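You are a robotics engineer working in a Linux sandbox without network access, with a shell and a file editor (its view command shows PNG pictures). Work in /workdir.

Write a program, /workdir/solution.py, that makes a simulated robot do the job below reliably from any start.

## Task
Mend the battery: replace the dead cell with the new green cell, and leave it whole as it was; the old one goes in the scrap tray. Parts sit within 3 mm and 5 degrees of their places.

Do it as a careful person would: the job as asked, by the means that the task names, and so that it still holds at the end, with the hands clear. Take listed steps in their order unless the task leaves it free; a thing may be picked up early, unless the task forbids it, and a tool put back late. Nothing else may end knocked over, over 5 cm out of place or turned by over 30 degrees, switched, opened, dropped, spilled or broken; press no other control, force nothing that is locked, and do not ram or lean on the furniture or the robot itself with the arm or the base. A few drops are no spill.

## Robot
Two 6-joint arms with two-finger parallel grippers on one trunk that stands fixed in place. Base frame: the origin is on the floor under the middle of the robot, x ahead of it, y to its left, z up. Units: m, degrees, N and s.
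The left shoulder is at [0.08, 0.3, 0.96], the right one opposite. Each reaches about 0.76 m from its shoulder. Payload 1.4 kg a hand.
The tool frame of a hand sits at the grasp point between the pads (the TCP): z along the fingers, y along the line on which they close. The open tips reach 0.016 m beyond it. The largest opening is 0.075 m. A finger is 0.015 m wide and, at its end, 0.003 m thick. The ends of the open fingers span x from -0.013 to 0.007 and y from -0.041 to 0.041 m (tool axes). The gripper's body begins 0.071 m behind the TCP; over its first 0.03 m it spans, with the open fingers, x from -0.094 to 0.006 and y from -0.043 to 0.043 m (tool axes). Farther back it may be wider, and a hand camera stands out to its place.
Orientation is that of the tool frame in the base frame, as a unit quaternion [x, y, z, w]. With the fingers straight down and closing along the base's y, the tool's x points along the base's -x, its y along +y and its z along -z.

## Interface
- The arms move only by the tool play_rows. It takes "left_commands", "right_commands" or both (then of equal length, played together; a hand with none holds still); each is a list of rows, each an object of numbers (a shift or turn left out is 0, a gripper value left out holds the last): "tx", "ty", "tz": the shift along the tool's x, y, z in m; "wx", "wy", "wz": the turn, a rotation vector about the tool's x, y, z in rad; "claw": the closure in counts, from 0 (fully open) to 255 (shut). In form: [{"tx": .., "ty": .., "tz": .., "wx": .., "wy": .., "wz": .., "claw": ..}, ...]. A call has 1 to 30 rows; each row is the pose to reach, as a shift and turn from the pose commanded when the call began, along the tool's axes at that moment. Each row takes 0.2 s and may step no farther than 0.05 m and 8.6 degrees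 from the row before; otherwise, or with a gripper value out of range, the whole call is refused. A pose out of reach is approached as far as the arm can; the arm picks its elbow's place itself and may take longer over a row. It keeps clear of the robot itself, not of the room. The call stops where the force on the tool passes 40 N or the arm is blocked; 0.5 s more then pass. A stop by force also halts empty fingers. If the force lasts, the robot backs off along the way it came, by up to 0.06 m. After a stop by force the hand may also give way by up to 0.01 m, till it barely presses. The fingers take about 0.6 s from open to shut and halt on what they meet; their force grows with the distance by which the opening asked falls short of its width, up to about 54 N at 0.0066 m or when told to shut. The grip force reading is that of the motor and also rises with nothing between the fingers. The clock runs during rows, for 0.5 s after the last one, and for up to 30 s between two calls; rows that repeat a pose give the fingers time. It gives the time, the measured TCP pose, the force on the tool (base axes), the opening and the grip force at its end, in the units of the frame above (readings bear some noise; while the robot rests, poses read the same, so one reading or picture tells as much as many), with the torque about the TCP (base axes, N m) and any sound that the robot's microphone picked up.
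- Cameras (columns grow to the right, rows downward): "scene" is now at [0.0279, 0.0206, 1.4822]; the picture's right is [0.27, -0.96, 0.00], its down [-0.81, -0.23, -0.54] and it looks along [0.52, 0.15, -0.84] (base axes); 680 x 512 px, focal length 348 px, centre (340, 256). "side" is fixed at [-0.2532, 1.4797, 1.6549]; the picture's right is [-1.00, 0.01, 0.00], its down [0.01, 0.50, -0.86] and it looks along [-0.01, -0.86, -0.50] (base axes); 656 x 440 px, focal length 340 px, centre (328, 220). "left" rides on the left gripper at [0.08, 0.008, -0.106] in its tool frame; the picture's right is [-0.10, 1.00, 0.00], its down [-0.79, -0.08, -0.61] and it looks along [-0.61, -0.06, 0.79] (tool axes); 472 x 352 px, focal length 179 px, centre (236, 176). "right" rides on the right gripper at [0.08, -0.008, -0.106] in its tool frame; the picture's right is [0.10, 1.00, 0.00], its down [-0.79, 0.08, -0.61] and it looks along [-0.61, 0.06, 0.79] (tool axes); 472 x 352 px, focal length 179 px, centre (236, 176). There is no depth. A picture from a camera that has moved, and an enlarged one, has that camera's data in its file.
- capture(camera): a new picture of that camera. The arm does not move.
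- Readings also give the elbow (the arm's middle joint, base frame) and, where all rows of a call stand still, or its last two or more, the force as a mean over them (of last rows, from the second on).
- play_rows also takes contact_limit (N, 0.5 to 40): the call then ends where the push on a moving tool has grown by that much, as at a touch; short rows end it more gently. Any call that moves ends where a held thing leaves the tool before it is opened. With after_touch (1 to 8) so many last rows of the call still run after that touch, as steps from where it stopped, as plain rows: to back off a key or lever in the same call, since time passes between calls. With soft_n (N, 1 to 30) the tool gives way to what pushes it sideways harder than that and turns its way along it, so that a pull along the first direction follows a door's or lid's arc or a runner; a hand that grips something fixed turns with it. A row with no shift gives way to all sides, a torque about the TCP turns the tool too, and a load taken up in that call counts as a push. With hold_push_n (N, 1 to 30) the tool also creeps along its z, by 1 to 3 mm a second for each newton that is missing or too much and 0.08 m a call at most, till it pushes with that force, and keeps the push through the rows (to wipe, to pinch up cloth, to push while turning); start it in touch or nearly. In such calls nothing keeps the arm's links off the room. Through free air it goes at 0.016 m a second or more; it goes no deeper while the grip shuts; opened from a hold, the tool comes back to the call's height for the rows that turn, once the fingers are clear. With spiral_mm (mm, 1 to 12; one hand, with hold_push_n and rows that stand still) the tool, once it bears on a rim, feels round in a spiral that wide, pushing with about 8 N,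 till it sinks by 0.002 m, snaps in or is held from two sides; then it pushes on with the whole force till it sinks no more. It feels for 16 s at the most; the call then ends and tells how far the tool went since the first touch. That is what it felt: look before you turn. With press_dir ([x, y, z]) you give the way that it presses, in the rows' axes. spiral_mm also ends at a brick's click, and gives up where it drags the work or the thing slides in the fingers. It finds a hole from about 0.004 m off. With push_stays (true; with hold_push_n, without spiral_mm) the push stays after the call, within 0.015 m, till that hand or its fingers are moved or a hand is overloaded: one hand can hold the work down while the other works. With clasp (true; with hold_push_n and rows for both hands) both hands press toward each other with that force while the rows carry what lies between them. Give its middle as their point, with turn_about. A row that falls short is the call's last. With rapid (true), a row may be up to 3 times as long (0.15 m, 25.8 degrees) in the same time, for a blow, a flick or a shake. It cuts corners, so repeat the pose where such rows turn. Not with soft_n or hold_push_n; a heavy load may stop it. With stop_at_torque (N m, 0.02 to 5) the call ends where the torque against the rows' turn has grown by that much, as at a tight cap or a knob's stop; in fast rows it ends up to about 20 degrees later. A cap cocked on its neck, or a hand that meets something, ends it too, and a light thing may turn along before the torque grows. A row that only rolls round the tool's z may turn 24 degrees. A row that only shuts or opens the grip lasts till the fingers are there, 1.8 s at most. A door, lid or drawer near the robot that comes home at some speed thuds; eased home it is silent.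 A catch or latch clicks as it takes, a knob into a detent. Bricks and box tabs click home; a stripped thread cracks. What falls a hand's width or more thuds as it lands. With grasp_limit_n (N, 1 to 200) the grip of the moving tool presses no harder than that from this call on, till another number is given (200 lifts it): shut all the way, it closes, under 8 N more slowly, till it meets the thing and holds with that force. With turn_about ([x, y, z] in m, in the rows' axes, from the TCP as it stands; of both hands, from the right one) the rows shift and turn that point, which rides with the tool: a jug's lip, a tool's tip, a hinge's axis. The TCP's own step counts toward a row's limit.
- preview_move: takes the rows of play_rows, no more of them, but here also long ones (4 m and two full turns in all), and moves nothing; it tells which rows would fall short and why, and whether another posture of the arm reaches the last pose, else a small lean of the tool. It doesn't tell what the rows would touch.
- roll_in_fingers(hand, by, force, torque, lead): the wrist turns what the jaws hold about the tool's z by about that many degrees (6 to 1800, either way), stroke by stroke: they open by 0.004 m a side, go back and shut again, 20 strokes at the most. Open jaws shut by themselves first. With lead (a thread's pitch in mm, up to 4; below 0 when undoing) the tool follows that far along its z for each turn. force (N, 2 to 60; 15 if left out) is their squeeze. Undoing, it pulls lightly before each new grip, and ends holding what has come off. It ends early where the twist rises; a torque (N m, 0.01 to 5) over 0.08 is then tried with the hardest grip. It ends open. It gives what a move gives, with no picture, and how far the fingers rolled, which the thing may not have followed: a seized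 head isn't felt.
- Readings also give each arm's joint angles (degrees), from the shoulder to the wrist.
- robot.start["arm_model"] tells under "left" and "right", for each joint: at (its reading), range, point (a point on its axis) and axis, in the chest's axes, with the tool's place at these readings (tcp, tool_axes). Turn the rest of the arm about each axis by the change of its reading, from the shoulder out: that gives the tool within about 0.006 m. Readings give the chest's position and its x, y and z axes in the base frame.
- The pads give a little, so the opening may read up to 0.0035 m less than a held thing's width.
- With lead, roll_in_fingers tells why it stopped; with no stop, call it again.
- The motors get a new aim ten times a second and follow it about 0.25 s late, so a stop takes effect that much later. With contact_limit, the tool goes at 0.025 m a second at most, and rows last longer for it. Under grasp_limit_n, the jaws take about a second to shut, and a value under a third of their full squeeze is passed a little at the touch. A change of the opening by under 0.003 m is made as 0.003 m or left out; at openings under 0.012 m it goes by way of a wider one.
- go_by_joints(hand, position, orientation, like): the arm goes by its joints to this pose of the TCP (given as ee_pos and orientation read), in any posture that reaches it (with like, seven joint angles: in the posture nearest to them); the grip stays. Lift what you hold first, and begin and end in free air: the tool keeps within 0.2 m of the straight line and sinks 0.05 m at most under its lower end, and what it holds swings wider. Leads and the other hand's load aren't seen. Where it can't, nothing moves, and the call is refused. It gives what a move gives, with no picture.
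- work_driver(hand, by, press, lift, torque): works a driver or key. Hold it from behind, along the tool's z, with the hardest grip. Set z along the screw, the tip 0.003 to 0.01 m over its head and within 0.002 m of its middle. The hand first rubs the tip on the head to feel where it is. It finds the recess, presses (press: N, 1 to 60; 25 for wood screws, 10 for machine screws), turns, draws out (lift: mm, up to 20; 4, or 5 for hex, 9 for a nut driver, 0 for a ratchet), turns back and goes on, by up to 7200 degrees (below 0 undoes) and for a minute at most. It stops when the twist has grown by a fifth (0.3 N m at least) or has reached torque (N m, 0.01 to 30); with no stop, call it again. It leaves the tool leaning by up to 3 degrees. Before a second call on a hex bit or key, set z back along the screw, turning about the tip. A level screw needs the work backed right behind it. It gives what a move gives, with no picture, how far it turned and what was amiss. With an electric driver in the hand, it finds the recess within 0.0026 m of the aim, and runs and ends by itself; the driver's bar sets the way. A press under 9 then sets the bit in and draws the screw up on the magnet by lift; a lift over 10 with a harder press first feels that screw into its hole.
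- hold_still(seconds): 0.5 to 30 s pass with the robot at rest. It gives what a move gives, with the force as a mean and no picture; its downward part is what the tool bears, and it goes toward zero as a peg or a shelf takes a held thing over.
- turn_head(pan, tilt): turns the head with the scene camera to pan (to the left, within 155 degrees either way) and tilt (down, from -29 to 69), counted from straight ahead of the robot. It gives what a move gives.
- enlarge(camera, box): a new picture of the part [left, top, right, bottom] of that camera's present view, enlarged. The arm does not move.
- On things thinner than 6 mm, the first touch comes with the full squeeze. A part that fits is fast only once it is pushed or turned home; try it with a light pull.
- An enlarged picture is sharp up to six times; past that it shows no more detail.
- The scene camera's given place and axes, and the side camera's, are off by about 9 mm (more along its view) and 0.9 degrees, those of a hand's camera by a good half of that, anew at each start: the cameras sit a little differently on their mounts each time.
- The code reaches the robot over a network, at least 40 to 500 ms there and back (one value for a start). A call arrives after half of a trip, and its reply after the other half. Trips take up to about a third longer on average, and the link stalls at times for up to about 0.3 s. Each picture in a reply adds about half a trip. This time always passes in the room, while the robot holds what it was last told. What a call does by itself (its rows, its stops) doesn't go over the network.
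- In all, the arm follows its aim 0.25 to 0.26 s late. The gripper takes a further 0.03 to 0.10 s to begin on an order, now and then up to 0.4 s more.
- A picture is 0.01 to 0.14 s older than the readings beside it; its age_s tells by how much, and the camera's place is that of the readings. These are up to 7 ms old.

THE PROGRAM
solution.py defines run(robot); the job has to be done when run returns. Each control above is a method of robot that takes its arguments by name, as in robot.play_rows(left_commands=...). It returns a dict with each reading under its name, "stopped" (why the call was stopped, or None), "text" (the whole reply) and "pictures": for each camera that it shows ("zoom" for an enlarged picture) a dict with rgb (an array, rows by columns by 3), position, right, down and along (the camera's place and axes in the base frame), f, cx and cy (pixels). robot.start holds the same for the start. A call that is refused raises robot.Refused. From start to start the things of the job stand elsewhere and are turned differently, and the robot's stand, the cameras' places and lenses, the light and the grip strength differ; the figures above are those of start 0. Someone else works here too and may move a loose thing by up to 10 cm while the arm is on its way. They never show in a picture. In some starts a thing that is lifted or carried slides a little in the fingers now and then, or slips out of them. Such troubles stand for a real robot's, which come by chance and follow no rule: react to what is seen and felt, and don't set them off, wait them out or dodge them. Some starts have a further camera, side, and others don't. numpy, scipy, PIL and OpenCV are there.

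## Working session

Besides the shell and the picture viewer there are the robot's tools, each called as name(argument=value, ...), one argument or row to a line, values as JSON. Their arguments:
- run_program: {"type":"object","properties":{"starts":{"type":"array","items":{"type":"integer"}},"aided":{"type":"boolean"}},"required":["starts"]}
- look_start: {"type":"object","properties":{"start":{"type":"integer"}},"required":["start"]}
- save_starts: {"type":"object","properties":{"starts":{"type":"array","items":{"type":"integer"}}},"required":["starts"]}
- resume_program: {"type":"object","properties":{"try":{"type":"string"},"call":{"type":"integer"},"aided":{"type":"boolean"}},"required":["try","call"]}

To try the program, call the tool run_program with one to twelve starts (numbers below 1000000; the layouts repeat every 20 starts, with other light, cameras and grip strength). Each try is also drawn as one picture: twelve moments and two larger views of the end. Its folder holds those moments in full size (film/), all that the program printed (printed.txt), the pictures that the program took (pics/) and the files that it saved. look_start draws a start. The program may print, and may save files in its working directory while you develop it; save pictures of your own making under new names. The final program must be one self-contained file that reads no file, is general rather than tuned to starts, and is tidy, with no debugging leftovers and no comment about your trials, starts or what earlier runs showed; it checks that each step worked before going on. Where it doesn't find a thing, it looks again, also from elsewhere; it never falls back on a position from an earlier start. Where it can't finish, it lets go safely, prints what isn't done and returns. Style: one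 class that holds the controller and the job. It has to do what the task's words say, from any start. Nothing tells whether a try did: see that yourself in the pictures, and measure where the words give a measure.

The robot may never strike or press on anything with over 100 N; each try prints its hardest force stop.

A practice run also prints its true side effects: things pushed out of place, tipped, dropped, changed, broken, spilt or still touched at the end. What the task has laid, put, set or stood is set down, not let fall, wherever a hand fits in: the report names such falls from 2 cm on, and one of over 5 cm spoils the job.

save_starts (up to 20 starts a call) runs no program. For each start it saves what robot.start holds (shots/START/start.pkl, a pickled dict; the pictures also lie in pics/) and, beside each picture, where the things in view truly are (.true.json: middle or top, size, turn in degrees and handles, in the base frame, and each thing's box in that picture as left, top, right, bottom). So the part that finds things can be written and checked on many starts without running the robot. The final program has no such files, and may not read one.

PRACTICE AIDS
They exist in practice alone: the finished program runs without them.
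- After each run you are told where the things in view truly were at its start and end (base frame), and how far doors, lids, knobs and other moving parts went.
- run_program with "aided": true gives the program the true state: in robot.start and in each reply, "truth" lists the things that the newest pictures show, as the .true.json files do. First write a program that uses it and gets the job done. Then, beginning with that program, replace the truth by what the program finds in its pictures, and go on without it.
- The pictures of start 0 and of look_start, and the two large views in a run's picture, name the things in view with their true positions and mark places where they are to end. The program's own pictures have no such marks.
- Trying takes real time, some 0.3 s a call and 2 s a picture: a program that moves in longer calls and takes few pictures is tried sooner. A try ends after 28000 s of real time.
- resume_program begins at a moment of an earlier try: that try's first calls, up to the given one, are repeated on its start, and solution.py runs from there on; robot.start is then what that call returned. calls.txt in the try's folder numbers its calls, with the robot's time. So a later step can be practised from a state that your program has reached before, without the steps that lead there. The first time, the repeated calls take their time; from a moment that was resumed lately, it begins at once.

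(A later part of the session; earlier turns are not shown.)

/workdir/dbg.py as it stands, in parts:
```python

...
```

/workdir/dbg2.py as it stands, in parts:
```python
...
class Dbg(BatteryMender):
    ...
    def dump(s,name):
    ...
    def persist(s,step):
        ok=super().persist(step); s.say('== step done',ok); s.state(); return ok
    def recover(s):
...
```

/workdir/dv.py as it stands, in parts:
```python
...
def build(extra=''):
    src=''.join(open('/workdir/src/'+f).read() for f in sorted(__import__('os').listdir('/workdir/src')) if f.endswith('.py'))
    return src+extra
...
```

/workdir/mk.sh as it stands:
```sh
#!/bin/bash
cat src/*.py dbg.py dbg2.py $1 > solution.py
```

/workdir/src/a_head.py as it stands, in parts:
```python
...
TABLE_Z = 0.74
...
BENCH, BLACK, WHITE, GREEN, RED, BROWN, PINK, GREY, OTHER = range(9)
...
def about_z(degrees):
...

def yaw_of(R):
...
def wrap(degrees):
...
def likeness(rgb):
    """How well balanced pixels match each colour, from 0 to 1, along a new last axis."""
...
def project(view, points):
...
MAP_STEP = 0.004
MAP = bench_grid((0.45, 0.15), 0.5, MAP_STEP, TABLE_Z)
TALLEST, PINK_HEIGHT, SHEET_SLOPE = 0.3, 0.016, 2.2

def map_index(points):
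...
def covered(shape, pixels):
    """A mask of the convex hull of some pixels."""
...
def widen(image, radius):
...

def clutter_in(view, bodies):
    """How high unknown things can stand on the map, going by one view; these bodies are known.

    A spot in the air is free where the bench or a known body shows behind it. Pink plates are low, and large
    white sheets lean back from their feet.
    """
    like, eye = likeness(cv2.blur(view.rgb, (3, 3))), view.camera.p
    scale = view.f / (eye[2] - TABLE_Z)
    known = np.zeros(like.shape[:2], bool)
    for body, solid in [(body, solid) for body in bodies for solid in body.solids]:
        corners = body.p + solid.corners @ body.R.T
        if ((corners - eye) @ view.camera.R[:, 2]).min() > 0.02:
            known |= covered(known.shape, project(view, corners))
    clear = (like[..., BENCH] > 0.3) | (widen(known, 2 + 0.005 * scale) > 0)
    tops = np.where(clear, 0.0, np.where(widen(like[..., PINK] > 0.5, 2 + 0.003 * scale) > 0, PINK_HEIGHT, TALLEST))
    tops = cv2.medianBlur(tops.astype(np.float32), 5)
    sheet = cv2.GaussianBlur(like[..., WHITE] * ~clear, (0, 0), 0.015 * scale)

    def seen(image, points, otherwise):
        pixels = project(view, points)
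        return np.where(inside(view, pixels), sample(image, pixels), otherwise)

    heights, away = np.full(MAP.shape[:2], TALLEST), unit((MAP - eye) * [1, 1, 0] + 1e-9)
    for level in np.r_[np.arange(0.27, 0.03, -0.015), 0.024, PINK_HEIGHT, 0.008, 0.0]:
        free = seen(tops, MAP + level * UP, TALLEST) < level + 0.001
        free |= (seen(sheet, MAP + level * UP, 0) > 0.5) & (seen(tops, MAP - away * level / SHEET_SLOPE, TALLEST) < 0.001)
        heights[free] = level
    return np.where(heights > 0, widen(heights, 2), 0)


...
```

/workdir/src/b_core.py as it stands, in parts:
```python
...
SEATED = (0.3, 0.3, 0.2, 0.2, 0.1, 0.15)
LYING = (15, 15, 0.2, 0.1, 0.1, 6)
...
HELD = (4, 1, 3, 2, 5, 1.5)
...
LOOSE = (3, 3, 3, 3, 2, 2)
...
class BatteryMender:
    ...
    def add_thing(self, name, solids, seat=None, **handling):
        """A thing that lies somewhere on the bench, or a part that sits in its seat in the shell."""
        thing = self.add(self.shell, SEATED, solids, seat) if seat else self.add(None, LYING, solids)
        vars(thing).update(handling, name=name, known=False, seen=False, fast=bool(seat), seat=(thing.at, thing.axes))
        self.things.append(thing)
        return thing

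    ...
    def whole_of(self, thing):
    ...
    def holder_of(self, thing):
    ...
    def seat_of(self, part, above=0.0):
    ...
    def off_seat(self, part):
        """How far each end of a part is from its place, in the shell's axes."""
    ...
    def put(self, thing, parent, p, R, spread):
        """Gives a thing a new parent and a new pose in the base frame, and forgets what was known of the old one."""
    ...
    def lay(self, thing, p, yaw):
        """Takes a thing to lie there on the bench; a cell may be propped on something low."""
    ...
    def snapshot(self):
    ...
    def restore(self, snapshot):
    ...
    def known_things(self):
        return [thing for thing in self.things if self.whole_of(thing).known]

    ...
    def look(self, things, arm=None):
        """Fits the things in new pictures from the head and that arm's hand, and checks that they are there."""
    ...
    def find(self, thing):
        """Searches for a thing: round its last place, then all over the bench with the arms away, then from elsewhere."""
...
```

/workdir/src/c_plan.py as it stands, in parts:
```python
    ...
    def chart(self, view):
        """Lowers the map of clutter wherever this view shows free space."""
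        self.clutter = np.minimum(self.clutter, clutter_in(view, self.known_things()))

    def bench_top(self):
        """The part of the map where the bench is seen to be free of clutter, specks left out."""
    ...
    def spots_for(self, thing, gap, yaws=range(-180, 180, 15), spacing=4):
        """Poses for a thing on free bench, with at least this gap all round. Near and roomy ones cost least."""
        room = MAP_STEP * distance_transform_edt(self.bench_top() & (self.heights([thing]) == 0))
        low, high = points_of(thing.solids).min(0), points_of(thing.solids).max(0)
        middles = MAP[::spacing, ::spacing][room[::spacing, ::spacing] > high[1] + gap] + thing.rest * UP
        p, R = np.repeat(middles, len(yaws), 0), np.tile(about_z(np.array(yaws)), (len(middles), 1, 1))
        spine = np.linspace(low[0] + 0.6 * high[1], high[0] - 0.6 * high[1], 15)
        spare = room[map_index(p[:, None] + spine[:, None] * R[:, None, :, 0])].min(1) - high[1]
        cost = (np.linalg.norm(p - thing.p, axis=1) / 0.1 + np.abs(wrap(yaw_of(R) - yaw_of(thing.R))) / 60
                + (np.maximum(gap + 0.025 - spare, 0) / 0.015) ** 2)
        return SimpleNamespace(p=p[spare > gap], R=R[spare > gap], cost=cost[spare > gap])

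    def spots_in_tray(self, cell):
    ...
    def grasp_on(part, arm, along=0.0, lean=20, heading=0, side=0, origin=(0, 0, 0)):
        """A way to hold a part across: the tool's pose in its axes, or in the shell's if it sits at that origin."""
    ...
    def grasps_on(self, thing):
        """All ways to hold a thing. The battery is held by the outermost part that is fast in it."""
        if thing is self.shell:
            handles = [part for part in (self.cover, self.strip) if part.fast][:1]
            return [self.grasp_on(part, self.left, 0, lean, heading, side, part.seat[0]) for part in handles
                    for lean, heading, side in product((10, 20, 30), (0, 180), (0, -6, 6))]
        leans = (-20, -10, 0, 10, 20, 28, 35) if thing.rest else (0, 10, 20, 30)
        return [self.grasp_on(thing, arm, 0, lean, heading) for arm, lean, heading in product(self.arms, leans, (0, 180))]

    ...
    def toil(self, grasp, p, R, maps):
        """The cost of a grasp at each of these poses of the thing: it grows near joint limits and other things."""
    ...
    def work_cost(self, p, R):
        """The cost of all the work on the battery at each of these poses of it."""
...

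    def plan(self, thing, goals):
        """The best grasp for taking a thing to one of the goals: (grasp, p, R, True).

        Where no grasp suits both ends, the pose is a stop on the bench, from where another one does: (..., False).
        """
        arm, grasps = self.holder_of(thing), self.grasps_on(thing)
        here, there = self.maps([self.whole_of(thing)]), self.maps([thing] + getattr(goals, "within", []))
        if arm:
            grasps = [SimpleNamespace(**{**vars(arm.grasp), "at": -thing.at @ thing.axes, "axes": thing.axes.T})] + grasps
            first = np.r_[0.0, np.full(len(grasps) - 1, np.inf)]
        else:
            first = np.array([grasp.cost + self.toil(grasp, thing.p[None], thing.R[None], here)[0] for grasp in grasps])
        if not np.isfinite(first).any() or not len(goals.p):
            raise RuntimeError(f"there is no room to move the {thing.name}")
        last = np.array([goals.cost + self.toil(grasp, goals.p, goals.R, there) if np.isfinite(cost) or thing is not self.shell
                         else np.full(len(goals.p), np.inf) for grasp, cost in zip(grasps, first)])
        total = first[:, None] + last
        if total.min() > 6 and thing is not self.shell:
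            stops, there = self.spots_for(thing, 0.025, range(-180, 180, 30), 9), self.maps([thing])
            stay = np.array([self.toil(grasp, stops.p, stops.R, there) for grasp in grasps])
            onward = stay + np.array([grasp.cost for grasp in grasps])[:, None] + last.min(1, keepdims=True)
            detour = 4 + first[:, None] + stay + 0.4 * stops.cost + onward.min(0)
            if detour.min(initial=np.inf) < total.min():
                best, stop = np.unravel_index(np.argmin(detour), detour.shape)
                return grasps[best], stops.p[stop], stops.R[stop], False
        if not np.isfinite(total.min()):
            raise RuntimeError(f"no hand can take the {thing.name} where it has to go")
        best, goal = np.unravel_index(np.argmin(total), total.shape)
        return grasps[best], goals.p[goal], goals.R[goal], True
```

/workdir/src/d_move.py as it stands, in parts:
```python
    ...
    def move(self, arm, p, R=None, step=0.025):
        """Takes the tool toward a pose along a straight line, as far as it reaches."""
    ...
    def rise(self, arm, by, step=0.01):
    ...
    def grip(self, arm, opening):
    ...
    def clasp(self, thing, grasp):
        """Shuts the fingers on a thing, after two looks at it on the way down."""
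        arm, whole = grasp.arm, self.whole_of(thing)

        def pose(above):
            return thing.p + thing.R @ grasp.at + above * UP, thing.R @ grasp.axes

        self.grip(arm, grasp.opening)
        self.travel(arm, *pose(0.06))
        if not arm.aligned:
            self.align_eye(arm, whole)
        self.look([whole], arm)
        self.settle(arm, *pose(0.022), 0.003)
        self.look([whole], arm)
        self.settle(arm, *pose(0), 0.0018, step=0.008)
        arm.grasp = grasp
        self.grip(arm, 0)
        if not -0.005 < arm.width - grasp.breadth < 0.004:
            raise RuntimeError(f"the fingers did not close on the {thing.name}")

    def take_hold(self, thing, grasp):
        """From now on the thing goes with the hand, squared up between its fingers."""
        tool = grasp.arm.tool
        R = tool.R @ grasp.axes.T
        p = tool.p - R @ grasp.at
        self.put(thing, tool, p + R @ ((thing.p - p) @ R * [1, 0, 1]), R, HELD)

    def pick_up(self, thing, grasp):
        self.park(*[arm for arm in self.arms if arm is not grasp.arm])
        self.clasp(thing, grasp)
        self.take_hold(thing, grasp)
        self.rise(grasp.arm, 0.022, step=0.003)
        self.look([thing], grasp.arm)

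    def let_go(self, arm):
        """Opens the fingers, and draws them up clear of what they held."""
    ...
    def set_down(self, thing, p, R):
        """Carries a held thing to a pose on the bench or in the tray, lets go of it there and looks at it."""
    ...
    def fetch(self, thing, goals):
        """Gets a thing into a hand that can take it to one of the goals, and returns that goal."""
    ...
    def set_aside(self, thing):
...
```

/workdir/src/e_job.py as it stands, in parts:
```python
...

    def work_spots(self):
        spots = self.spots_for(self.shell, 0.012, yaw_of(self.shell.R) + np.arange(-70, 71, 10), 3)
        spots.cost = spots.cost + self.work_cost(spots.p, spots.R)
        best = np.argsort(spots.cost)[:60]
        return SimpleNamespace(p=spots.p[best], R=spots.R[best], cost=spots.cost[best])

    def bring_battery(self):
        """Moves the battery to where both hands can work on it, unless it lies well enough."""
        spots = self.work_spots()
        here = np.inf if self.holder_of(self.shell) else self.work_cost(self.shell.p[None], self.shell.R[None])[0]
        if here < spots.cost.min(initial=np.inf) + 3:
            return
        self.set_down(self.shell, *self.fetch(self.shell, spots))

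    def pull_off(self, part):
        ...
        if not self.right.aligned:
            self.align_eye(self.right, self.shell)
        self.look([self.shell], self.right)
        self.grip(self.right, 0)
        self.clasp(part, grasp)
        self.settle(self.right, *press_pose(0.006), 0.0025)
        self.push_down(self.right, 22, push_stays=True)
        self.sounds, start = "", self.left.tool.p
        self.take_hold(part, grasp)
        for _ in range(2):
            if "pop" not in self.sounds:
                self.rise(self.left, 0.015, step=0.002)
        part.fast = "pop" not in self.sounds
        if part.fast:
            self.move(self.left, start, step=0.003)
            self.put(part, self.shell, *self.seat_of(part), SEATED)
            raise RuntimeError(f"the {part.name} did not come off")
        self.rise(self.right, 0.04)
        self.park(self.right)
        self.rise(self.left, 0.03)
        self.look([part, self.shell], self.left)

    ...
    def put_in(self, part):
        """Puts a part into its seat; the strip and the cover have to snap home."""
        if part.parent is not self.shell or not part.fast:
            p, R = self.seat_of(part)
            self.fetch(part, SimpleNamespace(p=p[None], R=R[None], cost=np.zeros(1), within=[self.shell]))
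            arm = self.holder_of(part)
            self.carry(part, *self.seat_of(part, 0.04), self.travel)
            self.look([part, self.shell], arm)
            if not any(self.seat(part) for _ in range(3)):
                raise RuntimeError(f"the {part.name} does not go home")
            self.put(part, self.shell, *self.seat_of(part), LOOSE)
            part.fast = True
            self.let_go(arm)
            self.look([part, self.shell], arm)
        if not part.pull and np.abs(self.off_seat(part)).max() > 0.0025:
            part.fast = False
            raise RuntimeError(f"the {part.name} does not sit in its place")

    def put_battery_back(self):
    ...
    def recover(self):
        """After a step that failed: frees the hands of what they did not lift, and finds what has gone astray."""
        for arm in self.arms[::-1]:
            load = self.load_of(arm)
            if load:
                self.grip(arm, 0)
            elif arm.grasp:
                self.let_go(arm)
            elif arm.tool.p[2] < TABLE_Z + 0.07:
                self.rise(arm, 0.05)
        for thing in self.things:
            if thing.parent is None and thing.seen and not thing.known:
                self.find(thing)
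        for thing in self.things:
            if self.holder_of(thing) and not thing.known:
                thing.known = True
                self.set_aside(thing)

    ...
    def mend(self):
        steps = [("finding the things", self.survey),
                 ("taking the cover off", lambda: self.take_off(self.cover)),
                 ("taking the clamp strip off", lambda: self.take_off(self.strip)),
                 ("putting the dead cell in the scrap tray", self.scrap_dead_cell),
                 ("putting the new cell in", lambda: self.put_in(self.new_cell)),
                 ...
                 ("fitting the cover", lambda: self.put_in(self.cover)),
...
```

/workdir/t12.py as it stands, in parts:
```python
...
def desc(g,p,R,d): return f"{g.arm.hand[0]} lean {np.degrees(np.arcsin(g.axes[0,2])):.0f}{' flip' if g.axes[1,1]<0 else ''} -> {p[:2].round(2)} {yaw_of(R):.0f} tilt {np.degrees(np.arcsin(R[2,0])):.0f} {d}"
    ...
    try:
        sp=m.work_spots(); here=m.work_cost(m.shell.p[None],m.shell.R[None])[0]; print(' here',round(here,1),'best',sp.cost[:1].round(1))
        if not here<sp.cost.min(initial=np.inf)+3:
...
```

```bash
cd /workdir && cat > ed.py <<'E'
def sub(p,a,b):
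    p='/workdir/src/'+p if not p.startswith(('dbg','dv','/')) else p
    s=open(p).read(); assert s.count(a)==1,(p,a,s.count(a)); open(p,'w').write(s.replace(a,b))
E
python - <<'E'
from ed import sub
sub('a_head.py','''def clutter_in(view, bodies):
    """How high unknown things can stand on the map, going by one view; these bodies are known.

    A spot in the air is free where the bench or a known body shows behind it. Pink plates are low, and large
    white sheets lean back from their feet.
    """
    like, eye = likeness(cv2.blur(view.rgb, (3, 3))), view.camera.p
    scale = view.f / (eye[2] - TABLE_Z)
    known = np.zeros(like.shape[:2], bool)
    for body, solid in [(body, solid) for body in bodies for solid in body.solids]:
        corners = body.p + solid.corners @ body.R.T
        if ((corners - eye) @ view.camera.R[:, 2]).min() > 0.02:
            known |= covered(known.shape, project(view, corners))
    clear = (like[..., BENCH] > 0.3) | (widen(known, 2 + 0.005 * scale) > 0)
    tops = np.where(clear, 0.0, np.where(widen(like[..., PINK] > 0.5, 2 + 0.003 * scale) > 0, PINK_HEIGHT, TALLEST))
    tops = cv2.medianBlur(tops.astype(np.float32), 5)
''','''def silhouette(view, bodies):
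    mask = np.zeros(view.rgb.shape[:2], bool)
    for corners in [body.p + solid.corners @ body.R.T for body in bodies for solid in body.solids]:
        if ((corners - view.camera.p) @ view.camera.R[:, 2]).min() > 0.02:
            mask |= covered(mask.shape, project(view, corners))
    return mask


def clutter_in(view, things, trunk):
    """How high things other than these can stand on the map, going by one view.

    A spot in the air is free where the bench or a known thing shows behind it. Pink plates are low, as is what lies
    right by the trunk, and large white sheets lean back from their feet.
    """
    like, eye = likeness(cv2.blur(view.rgb, (3, 3))), view.camera.p
    scale = view.f / (eye[2] - TABLE_Z)
    clear = (like[..., BENCH] > 0.3) | (widen(silhouette(view, things), 2 + 0.005 * scale) > 0)
    low = widen((like[..., PINK] > 0.5) | silhouette(view, [trunk]), 2 + 0.004 * scale) > 0
    tops = cv2.medianBlur(np.where(clear, 0.0, np.where(low, LOW, TALLEST)).astype(np.float32), 5)
''')
sub('a_head.py','TALLEST, PINK_HEIGHT, SHEET_SLOPE','TALLEST, LOW, SHEET_SLOPE')
sub('a_head.py','0.024, PINK_HEIGHT, 0.008','0.024, LOW, 0.008')
sub('c_plan.py','clutter_in(view, self.known_things())','clutter_in(view, self.known_things(), self.trunk)')
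sub('c_plan.py','''        """Poses for a thing on free bench, with at least this gap all round. Near and roomy ones cost least."""
        room = MAP_STEP * distance_transform_edt(self.bench_top() & (self.heights([thing]) == 0))
''','''        """Poses for a thing on free bench, with this gap all round. Roomy ones with a short, low way there cost least."""
        heights = self.heights([thing])
        room = MAP_STEP * distance_transform_edt(self.bench_top() & (heights == 0))
''')
sub('c_plan.py','''        spine = np.linspace(low[0] + 0.6 * high[1], high[0] - 0.6 * high[1], 15)
        spare = room[map_index(p[:, None] + spine[:, None] * R[:, None, :, 0])].min(1) - high[1]
        cost = (np.linalg.norm(p - thing.p, axis=1) / 0.1 + np.abs(wrap(yaw_of(R) - yaw_of(thing.R))) / 60
                + (np.maximum(gap + 0.025 - spare, 0) / 0.015) ** 2)
        return SimpleNamespace(p=p[spare > gap], R=R[spare > gap], cost=cost[spare > gap])
''','''        spine, swing = np.linspace(low[0] + 0.6 * high[1], high[0] - 0.6 * high[1], 15), wrap(yaw_of(R) - yaw_of(thing.R))

        def under(share):
            along = about_z(yaw_of(thing.R) + share * swing)[:, None, :, 0]
            return map_index((thing.p + share * (p - thing.p))[:, None] + spine[:, None] * along)

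        spare, heights = room[under(1)].min(1) - high[1], widen(heights, (high[1] + 0.015) / MAP_STEP)
        hurdle = np.max([heights[under(share)].max(1) for share in np.arange(0.15, 1, 0.15)], 0)
        cost = (np.linalg.norm(p - thing.p, axis=1) / 0.1 + np.abs(swing) / 60 + np.maximum(hurdle - 0.04, 0) / 0.02
                + (np.maximum(gap + 0.025 - spare, 0) / 0.015) ** 2)
        return SimpleNamespace(p=p[spare > gap], R=R[spare > gap], cost=cost[spare > gap])
''')
sub('c_plan.py','leans = (-20, -10, 0, 10, 20, 28, 35)','leans = (-14, -7, 0, 10, 20, 28, 35)')
sub('c_plan.py','''    def plan(self, thing, goals):''','''    def grasp_costs(self, thing, grasps):
        """What it costs to take a thing in each of these grasps, where it is now."""
        maps = self.maps([self.whole_of(thing)])
        return np.array([grasp.cost + self.toil(grasp, thing.p[None], thing.R[None], maps)[0] for grasp in grasps])

    def plan(self, thing, goals):''')
sub('c_plan.py','''        here, there = self.maps([self.whole_of(thing)]), self.maps([thing] + getattr(goals, "within", []))
''','''        there = self.maps([thing] + getattr(goals, "within", []))
''')
sub('c_plan.py','''np.array([grasp.cost + self.toil(grasp, thing.p[None], thing.R[None], here)[0] for grasp in grasps])
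        if not''','''self.grasp_costs(thing, grasps)
        if not''')
sub('b_core.py','known=False, seen=False, fast=bool(seat), seat=(thing.at, thing.axes))','known=bool(seat), seen=bool(seat), fast=bool(seat),\n                           seat=(thing.at, thing.axes))')
sub('b_core.py','if self.whole_of(thing).known]','if thing.known and self.whole_of(thing).known]')
sub('d_move.py','''        arm.grasp = grasp
        self.grip(arm, 0)
''','''        arm.grasp = SimpleNamespace(**{**vars(grasp), "at": (arm.tool.p - thing.p) @ thing.R * [1, 0, 1]})
        self.grip(arm, 0)
''')
sub('d_move.py','''    def take_hold(self, thing, grasp):
        """From now on the thing goes with the hand, squared up between its fingers."""
        tool = grasp.arm.tool
        R = tool.R @ grasp.axes.T
        p = tool.p - R @ grasp.at
        self.put(thing, tool, p + R @ ((thing.p - p) @ R * [1, 0, 1]), R, HELD)
''','''    def take_hold(self, thing, arm):
        """From now on the thing goes with the hand, squared up between its fingers."""
        R = arm.tool.R @ arm.grasp.axes.T
        self.put(thing, arm.tool, arm.tool.p - R @ arm.grasp.at, R, HELD)
        thing.fast = False
''')
sub('d_move.py','self.take_hold(thing, grasp)','self.take_hold(thing, grasp.arm)')
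sub('e_job.py','''        self.take_hold(part, grasp)
        for _ in range(2):
            if "pop" not in self.sounds:
                self.rise(self.left, 0.015, step=0.002)
        part.fast = "pop" not in self.sounds
        if part.fast:
            self.move(self.left, start, step=0.003)
            self.put(part, self.shell, *self.seat_of(part), SEATED)
''','''        try:
            for _ in range(2):
                if "pop" not in self.sounds:
                    self.rise(self.left, 0.015, step=0.002)
        finally:
            if "pop" in self.sounds:
                self.take_hold(part, self.left)
        if part.fast:
            self.move(self.left, start, step=0.003)
''')
sub('e_job.py','''    def work_spots(self):''','''    def free_new_cell(self):
        """Lays the new cell in the open if it is hard to get at, before other things are put down round it."""
        cell = self.new_cell
        if self.holder_of(cell) or self.grasp_costs(cell, self.grasps_on(cell)).min() > 3:
            self.set_aside(cell)

    def work_spots(self):''')
sub('e_job.py','''        if part.parent is not self.shell or not part.fast:
''','''        if not part.fast:
''')
sub('e_job.py','''            self.put(part, self.shell, *self.seat_of(part), LOOSE)
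            part.fast = True
            self.let_go(arm)
            self.look([part, self.shell], arm)
        if not part.pull and np.abs(self.off_seat(part)).max() > 0.0025:
            part.fast = False
            raise RuntimeError(f"the {part.name} does not sit in its place")
''','''            self.put(part, self.shell, *self.seat_of(part), LOOSE)
            part.fast = bool(part.pull)
            self.let_go(arm)
            self.look([part, self.shell], arm)
            if np.abs(self.off_seat(part)).max() > 0.0025:
                raise RuntimeError(f"the {part.name} does not sit in its place")
            self.put(part, self.shell, *self.seat_of(part), SEATED)
''')
sub('e_job.py','''            if thing.parent is None and thing.seen and not thing.known:
                self.find(thing)
''','''            thing.known |= thing.fast
            if thing.seen and not thing.known and not self.holder_of(thing):
                self.find(thing)
''')
sub('e_job.py','''                 ("taking the cover off",''','''                 ("getting at the new cell", self.free_new_cell),
                 ("taking the cover off",''')
sub('t12.py'.join(['/workdir/','']),'''    try:
        sp=''','''    for t in m.things: t.known=True
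    m.clutter[:]=np.where((m.clutter>0.02)&(MAP[...,0]<0.185)&(MAP[...,1]<0.4),0.016,m.clutter)
    try:
        c=m.new_cell; k=m.grasp_costs(c,m.grasps_on(c)).min(); print(' cell cost',k.round(1))
        if k>3: r=m.plan(c,m.spots_for(c,0.02)); print('  aside',desc(*r)); m.lay(c,r[1],yaw_of(r[2])); ex.append((c,r[1],r[2],(0,140,0)))
        sp=''')
E
cat > x3.py <<'E'
def run(robot):
    x=Dbg(robot)
    try: x.mend()
    finally: x.dump('state_end.pkl')
E
sed -i "s/ok=super().persist(step); s.say('== step done',ok); s.state(); return ok/ok=super().persist(step); s.say('== step done',ok); s.state()\n        if step==s.survey: s.dump('state.pkl')\n        return ok/" dbg2.py
./mk.sh x3.py; python t12.py runs/018_start{2,5,14,17} | grep -v ' in c[lo]'
```

```text
== runs/018_start2
 cell cost 0.6
 here inf best [1.6]
 battery l lean 20 -> [0.47 0.25] -76 tilt 0 True
  work cost [0.1]
  cover l lean 30 -> [0.37 0.5 ] -30 tilt 0 True
  clamp strip l lean 18 -> [0.38 0.27] -75 tilt 0 True
  dead l lean 20 -> [0.41 0.04] 43 tilt 0 True
  in new cell l lean 0 flip -> [0.46 0.25] -76 tilt 0 True
  home l lean 20 -> [0.47 0.21] -16 tilt 0 True 7s
== runs/018_start5
 cell cost 1.0
 here inf best [0.8]
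 battery l lean 20 -> [0.49 0.21] -81 tilt 0 True
  work cost [0.]
  cover l lean 30 -> [0.51 0.55] 45 tilt 0 True
  clamp strip l lean 18 -> [0.48 0.02] -45 tilt 0 True
  dead l lean 28 -> [0.65 0.06] -15 tilt 12 True
  in new cell l lean 0 flip -> [0.49 0.21] -81 tilt 0 True
  home l lean 20 -> [0.49 0.24] -51 tilt 0 True 4s
== runs/018_start14
 cell cost 2.9
 here inf best [0.8]
 battery l lean 20 -> [0.38 0.32] -73 tilt 0 True
  work cost [0.1]
  cover l lean 30 -> [0.46 0.39] -75 tilt 0 True
  clamp strip l lean 18 -> [0.4  0.08] -60 tilt 0 True
  dead l lean 20 -> [0.54 0.15] 47 tilt 0 True
  in new cell l lean 7 flip -> [0.38 0.32] -73 tilt 0 True
  home l lean 20 -> [0.38 0.32] -33 tilt 0 True 8s
== runs/018_start17
 cell cost 0.0
 here inf best [0.8]
 battery l lean 20 -> [0.53 0.23] -86 tilt 0 True
  work cost [0.]
  cover l lean 30 -> [0.35 0.43] 45 tilt 0 True
  clamp strip l lean 18 -> [0.45 0.21] -75 tilt 0 True
  dead l lean 35 -> [ 0.64 -0.  ] -30 tilt 12 True
  in new cell l lean -10 flip -> [0.52 0.23] -86 tilt 0 True
  home l lean 20 -> [0.57 0.27] -76 tilt 0 True 4s
```

```bash
cd /workdir && python - <<'E'
from ed import sub
sub('e_job.py','''    def work_spots(self):
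        spots = self.spots_for(self.shell, 0.012, yaw_of(self.shell.R) + np.arange(-70, 71, 10), 3)
        spots.cost = spots.cost + self.work_cost(spots.p, spots.R)
        best = np.argsort(spots.cost)[:60]
        return SimpleNamespace(p=spots.p[best], R=spots.R[best], cost=spots.cost[best])

''','')
sub('e_job.py','''        spots = self.work_spots()
        here = np.inf if self.holder_of(self.shell) else self.work_cost(self.shell.p[None], self.shell.R[None])[0]
        if here < spots.cost.min(initial=np.inf) + 3:
            return
        self.set_down(self.shell, *self.fetch(self.shell, spots))
''','''        spots, p, R = self.work_spots(), self.shell.p, self.shell.R
        here = self.work_cost(p[None], R[None])[0] + self.parking_cost(p, R)
        if self.holder_of(self.shell) or not here < spots.cost.min(initial=np.inf) + 3:
            self.set_down(self.shell, *self.fetch(self.shell, spots))
''')
sub('e_job.py','.min() > 3:','.min() > 2:')
sub('c_plan.py','''    def grasp_costs(self''','''    def parking_cost(self, p, R):
        """The cost of laying the next part aside, were the battery at this pose."""
        part, before = self.cover if self.cover.fast else self.strip, self.snapshot()
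        self.put(self.shell, None, p, R, LYING)
        spots = self.spots_for(part, 0.02)
        cost = spots.cost + self.toil(self.grasp_on(part, self.left, *part.pull), spots.p, spots.R, self.maps([part]))
        self.restore(before)
        return 0.6 * cost.min(initial=np.inf)

    def work_spots(self):
        """Some well spread poses for the battery where both hands can work on it."""
        spots = self.spots_for(self.shell, 0.012, yaw_of(self.shell.R) + np.arange(-70, 71, 10), 3)
        cost, best = spots.cost + self.work_cost(spots.p, spots.R), []
        for i in np.argsort(cost)[:np.isfinite(cost).sum()]:
            if len(best) < 16 and all(np.linalg.norm(spots.p[i] - spots.p[j]) > 0.04 for j in best):
                best.append(i)
        return SimpleNamespace(p=spots.p[best], R=spots.R[best],
                               cost=cost[best] + [self.parking_cost(spots.p[i], spots.R[i]) for i in best])

    def grasp_costs(self''')
sub('/workdir/t12.py',"here=m.work_cost(m.shell.p[None],m.shell.R[None])[0];","here=m.work_cost(m.shell.p[None],m.shell.R[None])[0]+m.parking_cost(m.shell.p,m.shell.R);")
sub('/workdir/t12.py',"sp.cost[:1].round(1)","sp.cost.round(1)")
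sub('/workdir/t12.py',"if k>3","if k>2")
E
./mk.sh x3.py; python t12.py runs/018_start{2,5,14,17} | grep -v ' in c[lo]'
```

```text
== runs/018_start2
 cell cost 0.6
 here inf best [ 4.1  3.2  3.4  4.4  3.6  4.8  5.3  5.   6.1  5.2  9.9 10.4]
 battery l lean 20 -> [0.5  0.19] -76 tilt 0 True
  work cost [0.]
  cover l lean 30 -> [0.38 0.32] -90 tilt 0 True
  clamp strip l lean 18 -> [0.57 0.16] -75 tilt 0 True
  dead l lean 20 -> [0.41 0.04] 43 tilt 0 True
  in new cell r lean 28 -> [ 0.53 -0.03] 0 tilt 0 False
  in new cell l lean 28 -> [0.5  0.19] -76 tilt 0 True
  home l lean 20 -> [0.47 0.21] -16 tilt 0 True 8s
== runs/018_start5
 cell cost 1.0
 here inf best [13.2 13.9 14.7 15.3 16.8  5.8]
 battery l lean 20 -> [0.51 0.08] -71 tilt 0 True
  work cost [0.7]
  cover l lean 30 -> [0.54 0.24] -45 tilt 0 True
  clamp strip l lean 18 -> [0.37 0.29] 45 tilt 0 True
  dead l lean 28 -> [0.65 0.06] -15 tilt 12 True
  in new cell l lean -10 flip -> [0.42 0.44] -60 tilt 0 False
  in new cell l lean 20 -> [0.51 0.08] -71 tilt 0 True
  home l lean 20 -> [0.49 0.24] -51 tilt 0 True 4s
== runs/018_start14
 cell cost 2.9
  aside l lean 7 flip -> [0.35 0.18] -135 tilt 0 True
 here inf best [2.4 6.1 6.  6.3 5.7 7.1 7.7 8.8 9.1 9. ]
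 battery l lean 20 -> [0.39 0.32] -73 tilt 0 True
  work cost [0.3]
  cover l lean 30 -> [0.46 0.42] -75 tilt 0 True
  clamp strip l lean 18 -> [0.45 0.03] -60 tilt 0 True
  dead l lean 20 -> [0.54 0.15] 47 tilt 0 True
  in new cell l lean 0 flip -> [0.39 0.32] -73 tilt 0 True
  home l lean 20 -> [0.38 0.32] -33 tilt 0 True 22s
== runs/018_start17
 cell cost 0.0
 here inf best [5.4 4.3 2.3 2.8 3.6 6.  5.7]
 battery l lean 20 -> [0.48 0.23] -76 tilt 0 True
  work cost [0.]
  cover l lean 30 -> [0.57 0.26] -75 tilt 0 True
  clamp strip l lean 18 -> [0.32 0.42] 45 tilt 0 True
  dead l lean 35 -> [ 0.64 -0.  ] -45 tilt 12 True
  in new cell l lean 0 flip -> [0.47 0.22] -76 tilt 0 True
  home l lean 20 -> [0.57 0.27] -76 tilt 0 True 4s
```

View /workdir/v/a.png

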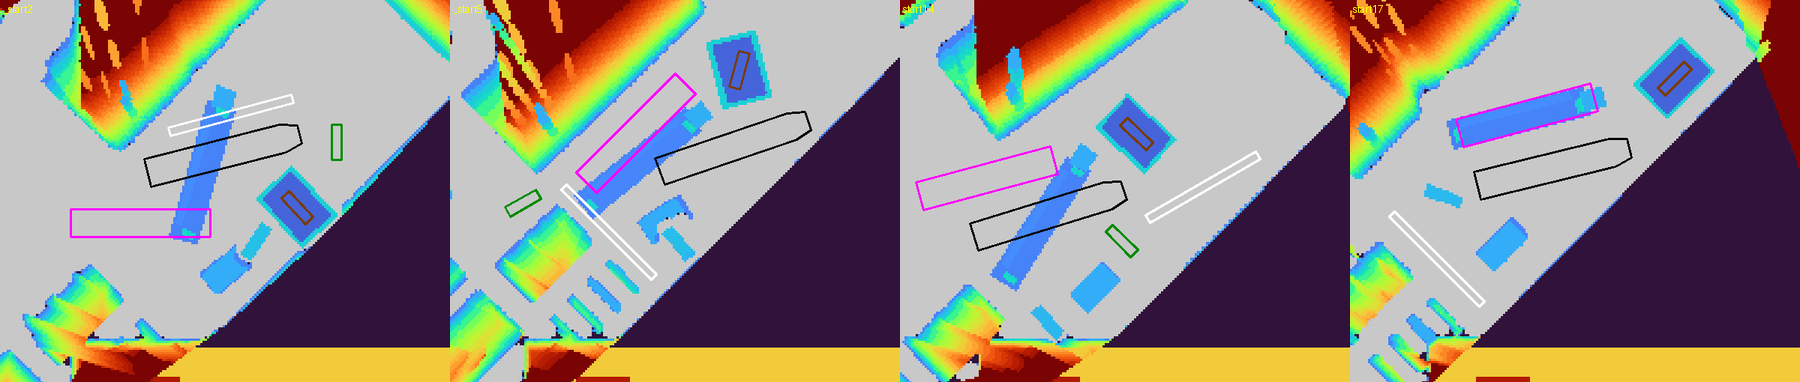

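run_program(
  starts=[16,7],
)

```text
start 16: the program ran to its end; ended at 392 s after 262 calls; force stops 0; side effects: none; picture: runs/019_start16/film.png
truly, at the start (base frame, m): battery shell middle [0.466, 0.164, 0.755], turned -64.0 degrees; green cell middle [0.369, -0.021, 0.749], turned -12.0 degrees; black battery cover middle [0.459, 0.178, 0.766], turned -64.0 degrees; scrap tray top [0.569, -0.116, 0.744], turned -77.0 degrees; red controller card middle [0.294, 0.29, 0.786], turned -45.0 degrees; white dust filter middle [0.253, 0.331, 0.79], turned -45.0 degrees; case fan middle [0.215, 0.369, 0.781], turned -45.0 degrees; fan rack middle [0.253, 0.331, 0.75], turned -45.0 degrees; blue bumper middle [0.212, 0.192, 0.747], turned -45.0 degrees; red bumper middle [0.18, 0.225, 0.747], turned -45.0 degrees; yellow bumper middle [0.147, 0.257, 0.747], turned -45.0 degrees; cradle middle [0.334, 0.087, 0.747], turned -45.0 degrees; drive store base middle [0.076, 0.458, 0.822], turned -27.0 degrees; scrap tray middle [0.569, -0.116, 0.752], turned -77.0 degrees; top bar middle [0.144, 0.568, 0.753], turned -45.0 degrees
truly, at the end (base frame, m): battery shell middle [0.47, 0.161, 0.755], turned -65.0 degrees; green cell middle [0.46, 0.172, 0.757], turned -65.0 degrees; black battery cover middle [0.464, 0.174, 0.766], turned -65.0 degrees; dead cell middle [0.57, -0.117, 0.753], turned -62.0 degrees; scrap tray top [0.569, -0.116, 0.744], turned -77.0 degrees; case fan middle [0.215, 0.369, 0.781], turned -45.0 degrees; white dust filter middle [0.253, 0.331, 0.79], turned -45.0 degrees; red controller card middle [0.294, 0.29, 0.786], turned -45.0 degrees; fan rack middle [0.253, 0.331, 0.75], turned -45.0 degrees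; drive store base middle [0.076, 0.458, 0.822], turned -27.0 degrees; top bar middle [0.144, 0.568, 0.753], turned -45.0 degrees; leaflet middle [0.281, 0.705, 0.873], turned -45.0 degrees; red bumper middle [0.18, 0.225, 0.747], turned -45.0 degrees; blue bumper middle [0.212, 0.192, 0.747], turned -45.0 degrees; cradle middle [0.334, 0.087, 0.747], turned -45.0 degrees; green banded hard disk middle [-0.042, 0.64, 0.796], turned -45.0 degrees
The battery is mended, and the dead cell is in the scrap tray.

start 7: the program ran to its end; ended at 328 s after 242 calls; force stops 1, the hardest at 46 N; side effects: pack scrap tipped; pack scrap was pushed out of place; pack dead is still touched; picture: runs/019_start7/film.png
truly, at the start (base frame, m): battery shell middle [0.528, 0.181, 0.755], turned -56.0 degrees; green cell middle [0.49, 0.105, 0.749], turned -52.0 degrees; black battery cover middle [0.519, 0.193, 0.766], turned -56.0 degrees; scrap tray top [0.593, -0.107, 0.744], turned -45.0 degrees; red controller card middle [0.259, 0.396, 0.786], turned -45.0 degrees; cradle middle [0.299, 0.193, 0.747], turned -45.0 degrees; white dust filter middle [0.218, 0.437, 0.79], turned -45.0 degrees; blue bumper middle [0.177, 0.298, 0.747], turned -45.0 degrees; fan rack middle [0.218, 0.437, 0.75], turned -45.0 degrees; red bumper middle [0.144, 0.331, 0.747], turned -45.0 degrees; case fan middle [0.18, 0.475, 0.781], turned -45.0 degrees; yellow bumper middle [0.112, 0.363, 0.747], turned -45.0 degrees; leaflet middle [0.708, 0.28, 0.873], turned -41.0 degrees; green bumper middle [0.079, 0.396, 0.747], turned -45.0 degrees; scrap tray middle [0.593, -0.107, 0.752], turned -45.0 degrees
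truly, at the end (base frame, m): battery shell middle [0.425, 0.199, 0.755], turned -95.0 degrees; green cell middle [0.428, 0.283, 0.757], turned -95.0 degrees; green cell middle [0.49, 0.105, 0.749], turned -52.0 degrees; green cell middle [0.415, 0.144, 0.757], turned -95.0 degrees; white clamp strip middle [0.364, 0.333, 0.746], turned -91.0 degrees; black battery cover middle [0.554, 0.141, 0.758], turned -76.0 degrees; dead cell middle [0.59, -0.106, 0.798], turned -30.0 degrees; scrap tray top [0.385, -0.13, 0.021], turned -60.0 degrees; red controller card middle [0.259, 0.396, 0.786], turned -45.0 degrees; white dust filter middle [0.218, 0.437, 0.79], turned -45.0 degrees; case fan middle [0.18, 0.475, 0.781], turned -45.0 degrees; fan rack middle [0.218, 0.437, 0.75], turned -45.0 degrees; red bumper middle [0.144, 0.331, 0.747], turned -45.0 degrees; yellow bumper middle [0.112, 0.363, 0.747], turned -45.0 degrees; blue bumper middle [0.177, 0.298, 0.747], turned -45.0 degrees; green bumper middle [0.079, 0.396, 0.747], turned -45.0 degrees
Trouble: the right arm was stopped: stopped in row 2 (right hand): the force on the tool passed its limit at 46 N (the readings are from after the stop) (hand on the other arm); the commanded pose is now the measured one
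Trouble: the dead cell is not where it should be
Trouble: the dead cell is not where it should be
Trouble: the dead cell is not where it should be
Trouble: the dead cell is not where it should be
Trouble: the right arm was stopped: stopped in row 5 (right hand): the arm was blocked (hand on something outside); the commanded pose is now the measured one
Trouble: the right arm was stopped: stopped in row 2 (right hand): the arm was blocked (hand on something outside); the commanded pose is now the measured one
Trouble: the dead cell is not where it should be
Not done: putting the dead cell in the scrap tray; putting the new cell in; fitting the clamp strip; fitting the cover; putting the battery back in its place; the last check
```

View /workdir/runs/019_start7/film.png

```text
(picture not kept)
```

```bash
cd /workdir && grep -v "  play" runs/019_start7/log.txt | cut -c1-190 | sed -n '12,125p'
```

```text
[23 21.1] find new cell
[25 21.1]   fit9 r12 new cell:0.87(90/100,35/43)
[27 21.1] == step done True
[27 21.1]    state [('battery', [519.8, 193.4, 740.0], -55.1), ('new cell', [492.6, 105.3, 748.2], -49.2), ('scrap tray', [601.4, -107.2, 740.0], -43.7)]
[27 21.1] == step done True
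[27 21.1]    state [('battery', [519.8, 193.4, 740.0], -55.1), ('new cell', [492.6, 105.3, 748.2], -49.2), ('scrap tray', [601.4, -107.2, 740.0], -43.7)]
[27 21.1] bring_battery
[27 21.1] plan battery left lean 20  -> [418. 190. 740.] -95 tilt 0 True 0.3s
[27 21.1] clasp battery
[31 31.6]   fit10 r4 battery:0.95(353/374,82/84)
[35 34.4]   fit11 r4 battery:0.93(329/348,79/87)
[40 40.4]   fit12 r4 battery:0.80(244/324,84/89)
[40 40.4]      in hand battery [0.  0.  0.9] [-0.27  0.26 -0.06]
[40 40.4] set_down battery
[49 51.2]   fit13 r4 battery:0.84(286/330,67/84)
[49 51.2] pull_off cover
[53 60.8]   fit14 r12 battery:0.89(86/95,16/17)
[55 60.8]   fit15 r4 battery:0.97(366/377,76/77)
[56 63.2] clasp cover
[60 69.2]   fit16 r4 battery:0.88(263/290,54/63)
[63 70.9]   fit17 r4 battery:0.79(256/297,43/61)
[67 76.0]    !! stopped in row 2 (right hand): the force on the tool passed its limit at 46 N (the readings are from after the stop) (hand on the other arm); the commanded pose is now the me
[67 77.2] FAIL in pull_off the right arm was stopped: stopped in row 2 (right hand): the force on the tool passed its limit at 46 N (the readings are from after the stop) (hand on the other 
[67 77.2] RECOVER
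[70 82.2]    state [('battery', [422.2, 190.1, 739.9], -95.5), ('new cell', [496.2, 108.4, 748.3], -49.4), ('scrap tray', [603.5, -104.6, 740.0], -44.1)]
[70 82.2] bring_battery
[70 82.2] pull_off cover
[75 91.0]   fit18 r4 battery:0.41(297/375,13/77)
[75 91.0]   fit19 r12 battery:0.92(361/382,77/86)
[76 93.0] clasp cover
[80 98.8]   fit20 r4 battery:0.88(271/299,60/71)
[83 100.5]   fit21 r4 battery:0.77(268/316,48/71)
[88 107.2]    !! None pop
[93 115.7]   fit22 r4 cover:0.71(178/241,38/57) battery:0.33(119/198,7/53)
[93 115.7]   fit23 r12 cover:0.72(184/241,39/58) battery:0.62(146/197,25/54)
[93 115.7]      in hand cover [ 0.2  0.1 -0.4] [ 0.16 -0.2   0.07]
[93 115.7]      off seat cover [[6.9, 0.1, 43.1], [6.9, -4.6, 43.3]]
[93 115.7] plan cover left lean 30  -> [558. 146. 740.] -75 tilt 0 True 1.0s
[93 115.7] set_down cover
[102 127.6]   fit24 r4 cover:0.66(292/348,36/79)
[102 127.6] == step done True
[102 127.6]    state [('battery', [425.8, 204.8, 739.9], -94.9), ('cover', [560.0, 144.7, 740.0], -74.8), ('new cell', [496.3, 108.8, 748.3], -49.4), ('scrap tray', [603.6, -104.2, 739.9], -
[102 127.6] bring_battery
[102 127.6] pull_off clamp strip
[107 140.9]   fit25 r4 battery:0.75(492/619,73/106)
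[108 142.9] clasp clamp strip
[112 148.9]   fit26 r4 battery:0.78(515/621,70/96)
[115 150.6]   fit27 r4 battery:0.75(441/563,69/97)
[122 159.1]    !! None pop
[128 168.4]   fit28 r4 clamp strip:0.79(100/132,10/11) battery:0.14(155/409,4/163)
[128 168.4]   fit29 r12 clamp strip:0.82(107/131,9/10) battery:0.62(277/409,79/162)
[128 168.4]      in hand clamp strip [1.6 1.  0.9] [ 2.04 -0.46 -0.17]
[128 168.4]      off seat clamp strip [[10.2, -5.6, 40.3], [10.1, -7.9, 41.7]]
[128 168.4] plan clamp strip left lean 18  -> [366. 338. 740.] -90 tilt 0 True 1.4s
[128 168.4] set_down clamp strip
[135 179.8]   fit30 r4 clamp strip:0.92(185/189,12/13)
[135 179.8] == step done True
[135 179.8]    state [('battery', [431.7, 216.2, 739.9], -94.3), ('cover', [559.8, 145.0, 740.0], -74.7), ('clamp strip', [366.1, 335.7, 740.0], -90.3), ('new cell', [496.2, 109.0, 748.3], -
[137 184.7]   fit31 r4 battery:0.67(330/449,82/156)
[137 184.7] sort_cells
[137 184.7] plan dead cell left lean 35  -> [ 603.5 -103.9  759.6] -44 tilt 12 True 0.7s
[137 184.7] clasp dead cell
[141 191.7]   fit32 r4 battery:0.81(504/588,128/180)
[144 193.4]   fit33 r4 battery:0.75(478/573,88/138)
[149 198.9]   fit34 r4 dead cell:0.49(44/88,18/37)
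[149 198.9]   fit35 r12 dead cell:0.51(46/88,18/37)
[149 198.9]      in hand dead cell [0.1 0.1 0.5] [ 0.   -0.33  0.28]
[153 206.5]   fit36 r4 dead cell:0.17(2/18,0/2) scrap tray:0.52(64/124,35/51)
[153 206.5]   fit37 r12 dead cell:0.25(3/17,1/2) scrap tray:0.71(89/125,46/54)
[153 206.5] RECOVER
[154 208.3] plan dead cell left lean 35  -> [510.    2.  749.2] -45 tilt 0 True 4.7s
[154 208.3] set_down dead cell
[162 222.4]   fit38 r4 dead cell:0.75(89/110,25/39)
[162 222.4]    state [('battery', [431.5, 216.3, 739.9], -94.3), ('cover', [559.5, 145.1, 740.0], -74.7), ('clamp strip', [365.8, 335.9, 740.0], -90.3), ('dead cell', [510.9, 0.3, 750.4], -4
[162 222.4] plan dead cell left lean 35  -> [ 603.3 -103.8  759.6] -44 tilt 12 True 1.1s
[162 222.4] clasp dead cell
[166 226.1]   fit39 r4 dead cell:0.77(95/117,31/45)
[170 228.6]   fit40 r4 dead cell:0.44(42/67,4/17)
[170 228.6]   fit41 r12 dead cell:0.61(48/74,12/22)
[176 234.9]   fit42 r4 dead cell:0.50(16/31,6/12)
[176 234.9]      in hand dead cell [-0.2  0.1  0.7] [-0.    0.21  0.29]
[180 238.2]   fit43 r4 dead cell:0.12(1/18,0/2) scrap tray:0.66(83/126,38/54)
[180 238.2]   fit44 r12 dead cell:0.12(1/17,0/2) scrap tray:0.70(87/123,46/53)
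[180 238.2] RECOVER
[181 240.1] plan dead cell left lean 35  -> [494.  -14.  749.2] -45 tilt 0 True 6.3s
[181 240.1] set_down dead cell
[189 255.8]   fit45 r4 dead cell:0.54(72/106,12/34)
[189 255.8]    state [('battery', [431.5, 216.3, 739.9], -94.3), ('cover', [559.5, 145.1, 740.0], -74.7), ('clamp strip', [365.8, 335.9, 740.0], -90.3), ('dead cell', [495.8, -14.7, 748.9], 
[189 255.8] plan dead cell right lean 35  -> [ 603.2 -103.7  753.2] -14 tilt 0 True 1.0s
[190 262.5] clasp dead cell
[194 267.8]   fit46 r4 dead cell:0.48(67/109,11/38)
[194 267.8]   fit47 r12 dead cell:0.74(91/115,25/38)
[198 270.3]   fit48 r4 dead cell:0.23(37/59,0/13)
[198 270.3]   fit49 r12 dead cell:0.65(44/57,7/14)
[203 275.9]   fit50 r4 dead cell:0.21(6/22,0/6)
[203 275.9]   fit51 r12 dead cell:0.23(7/22,0/6)
[203 275.9] RECOVER
[204 277.6] plan dead cell right lean 35  -> [478.  -14.  749.2] -45 tilt 0 True 6.0s
[204 277.6] set_down dead cell
[211 290.5]   fit52 r4 dead cell:0.51(64/100,9/27)
[211 290.5]    state [('battery', [431.5, 216.5, 739.9], -94.3), ('cover', [559.5, 145.3, 740.0], -74.7), ('clamp strip', [365.8, 336.1, 740.0], -90.3), ('dead cell', [478.7, -14.4, 749.9], 
[211 290.5] plan dead cell right lean 28  -> [ 603.4 -103.5  753.2] -14 tilt 0 True 1.0s
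[211 290.5] clasp dead cell
[215 294.5]   fit53 r4 dead cell:0.56(80/117,13/34)
[219 297.0]   fit54 r4 dead cell:0.72(60/74,12/20)
[224 302.4]   fit55 r4 dead cell:0.73(42/52,12/20)
[224 302.4]      in hand dead cell [-0.1  0.  -1. ] [ 0.03 -3.95  0.01]
[228 307.0]   fit56 r4 dead cell:0.10(1/18,0/8) scrap tray:0.37(27/73,15/34)
[228 307.0]   fit57 r12 dead cell:0.10(1/18,0/8) scrap tray:0.36(27/73,15/35)
[228 307.0] RECOVER
[229 308.8] find scrap tray
[231 308.8]   fit58 r12 scrap tray:0.00(14/82,14/44)
[232 308.8]   fit59 r12 scrap tray:0.48(26/55,11/35)
[233 308.8]   fit60 r12 scrap tray:0.09(9/86,1/32)
```

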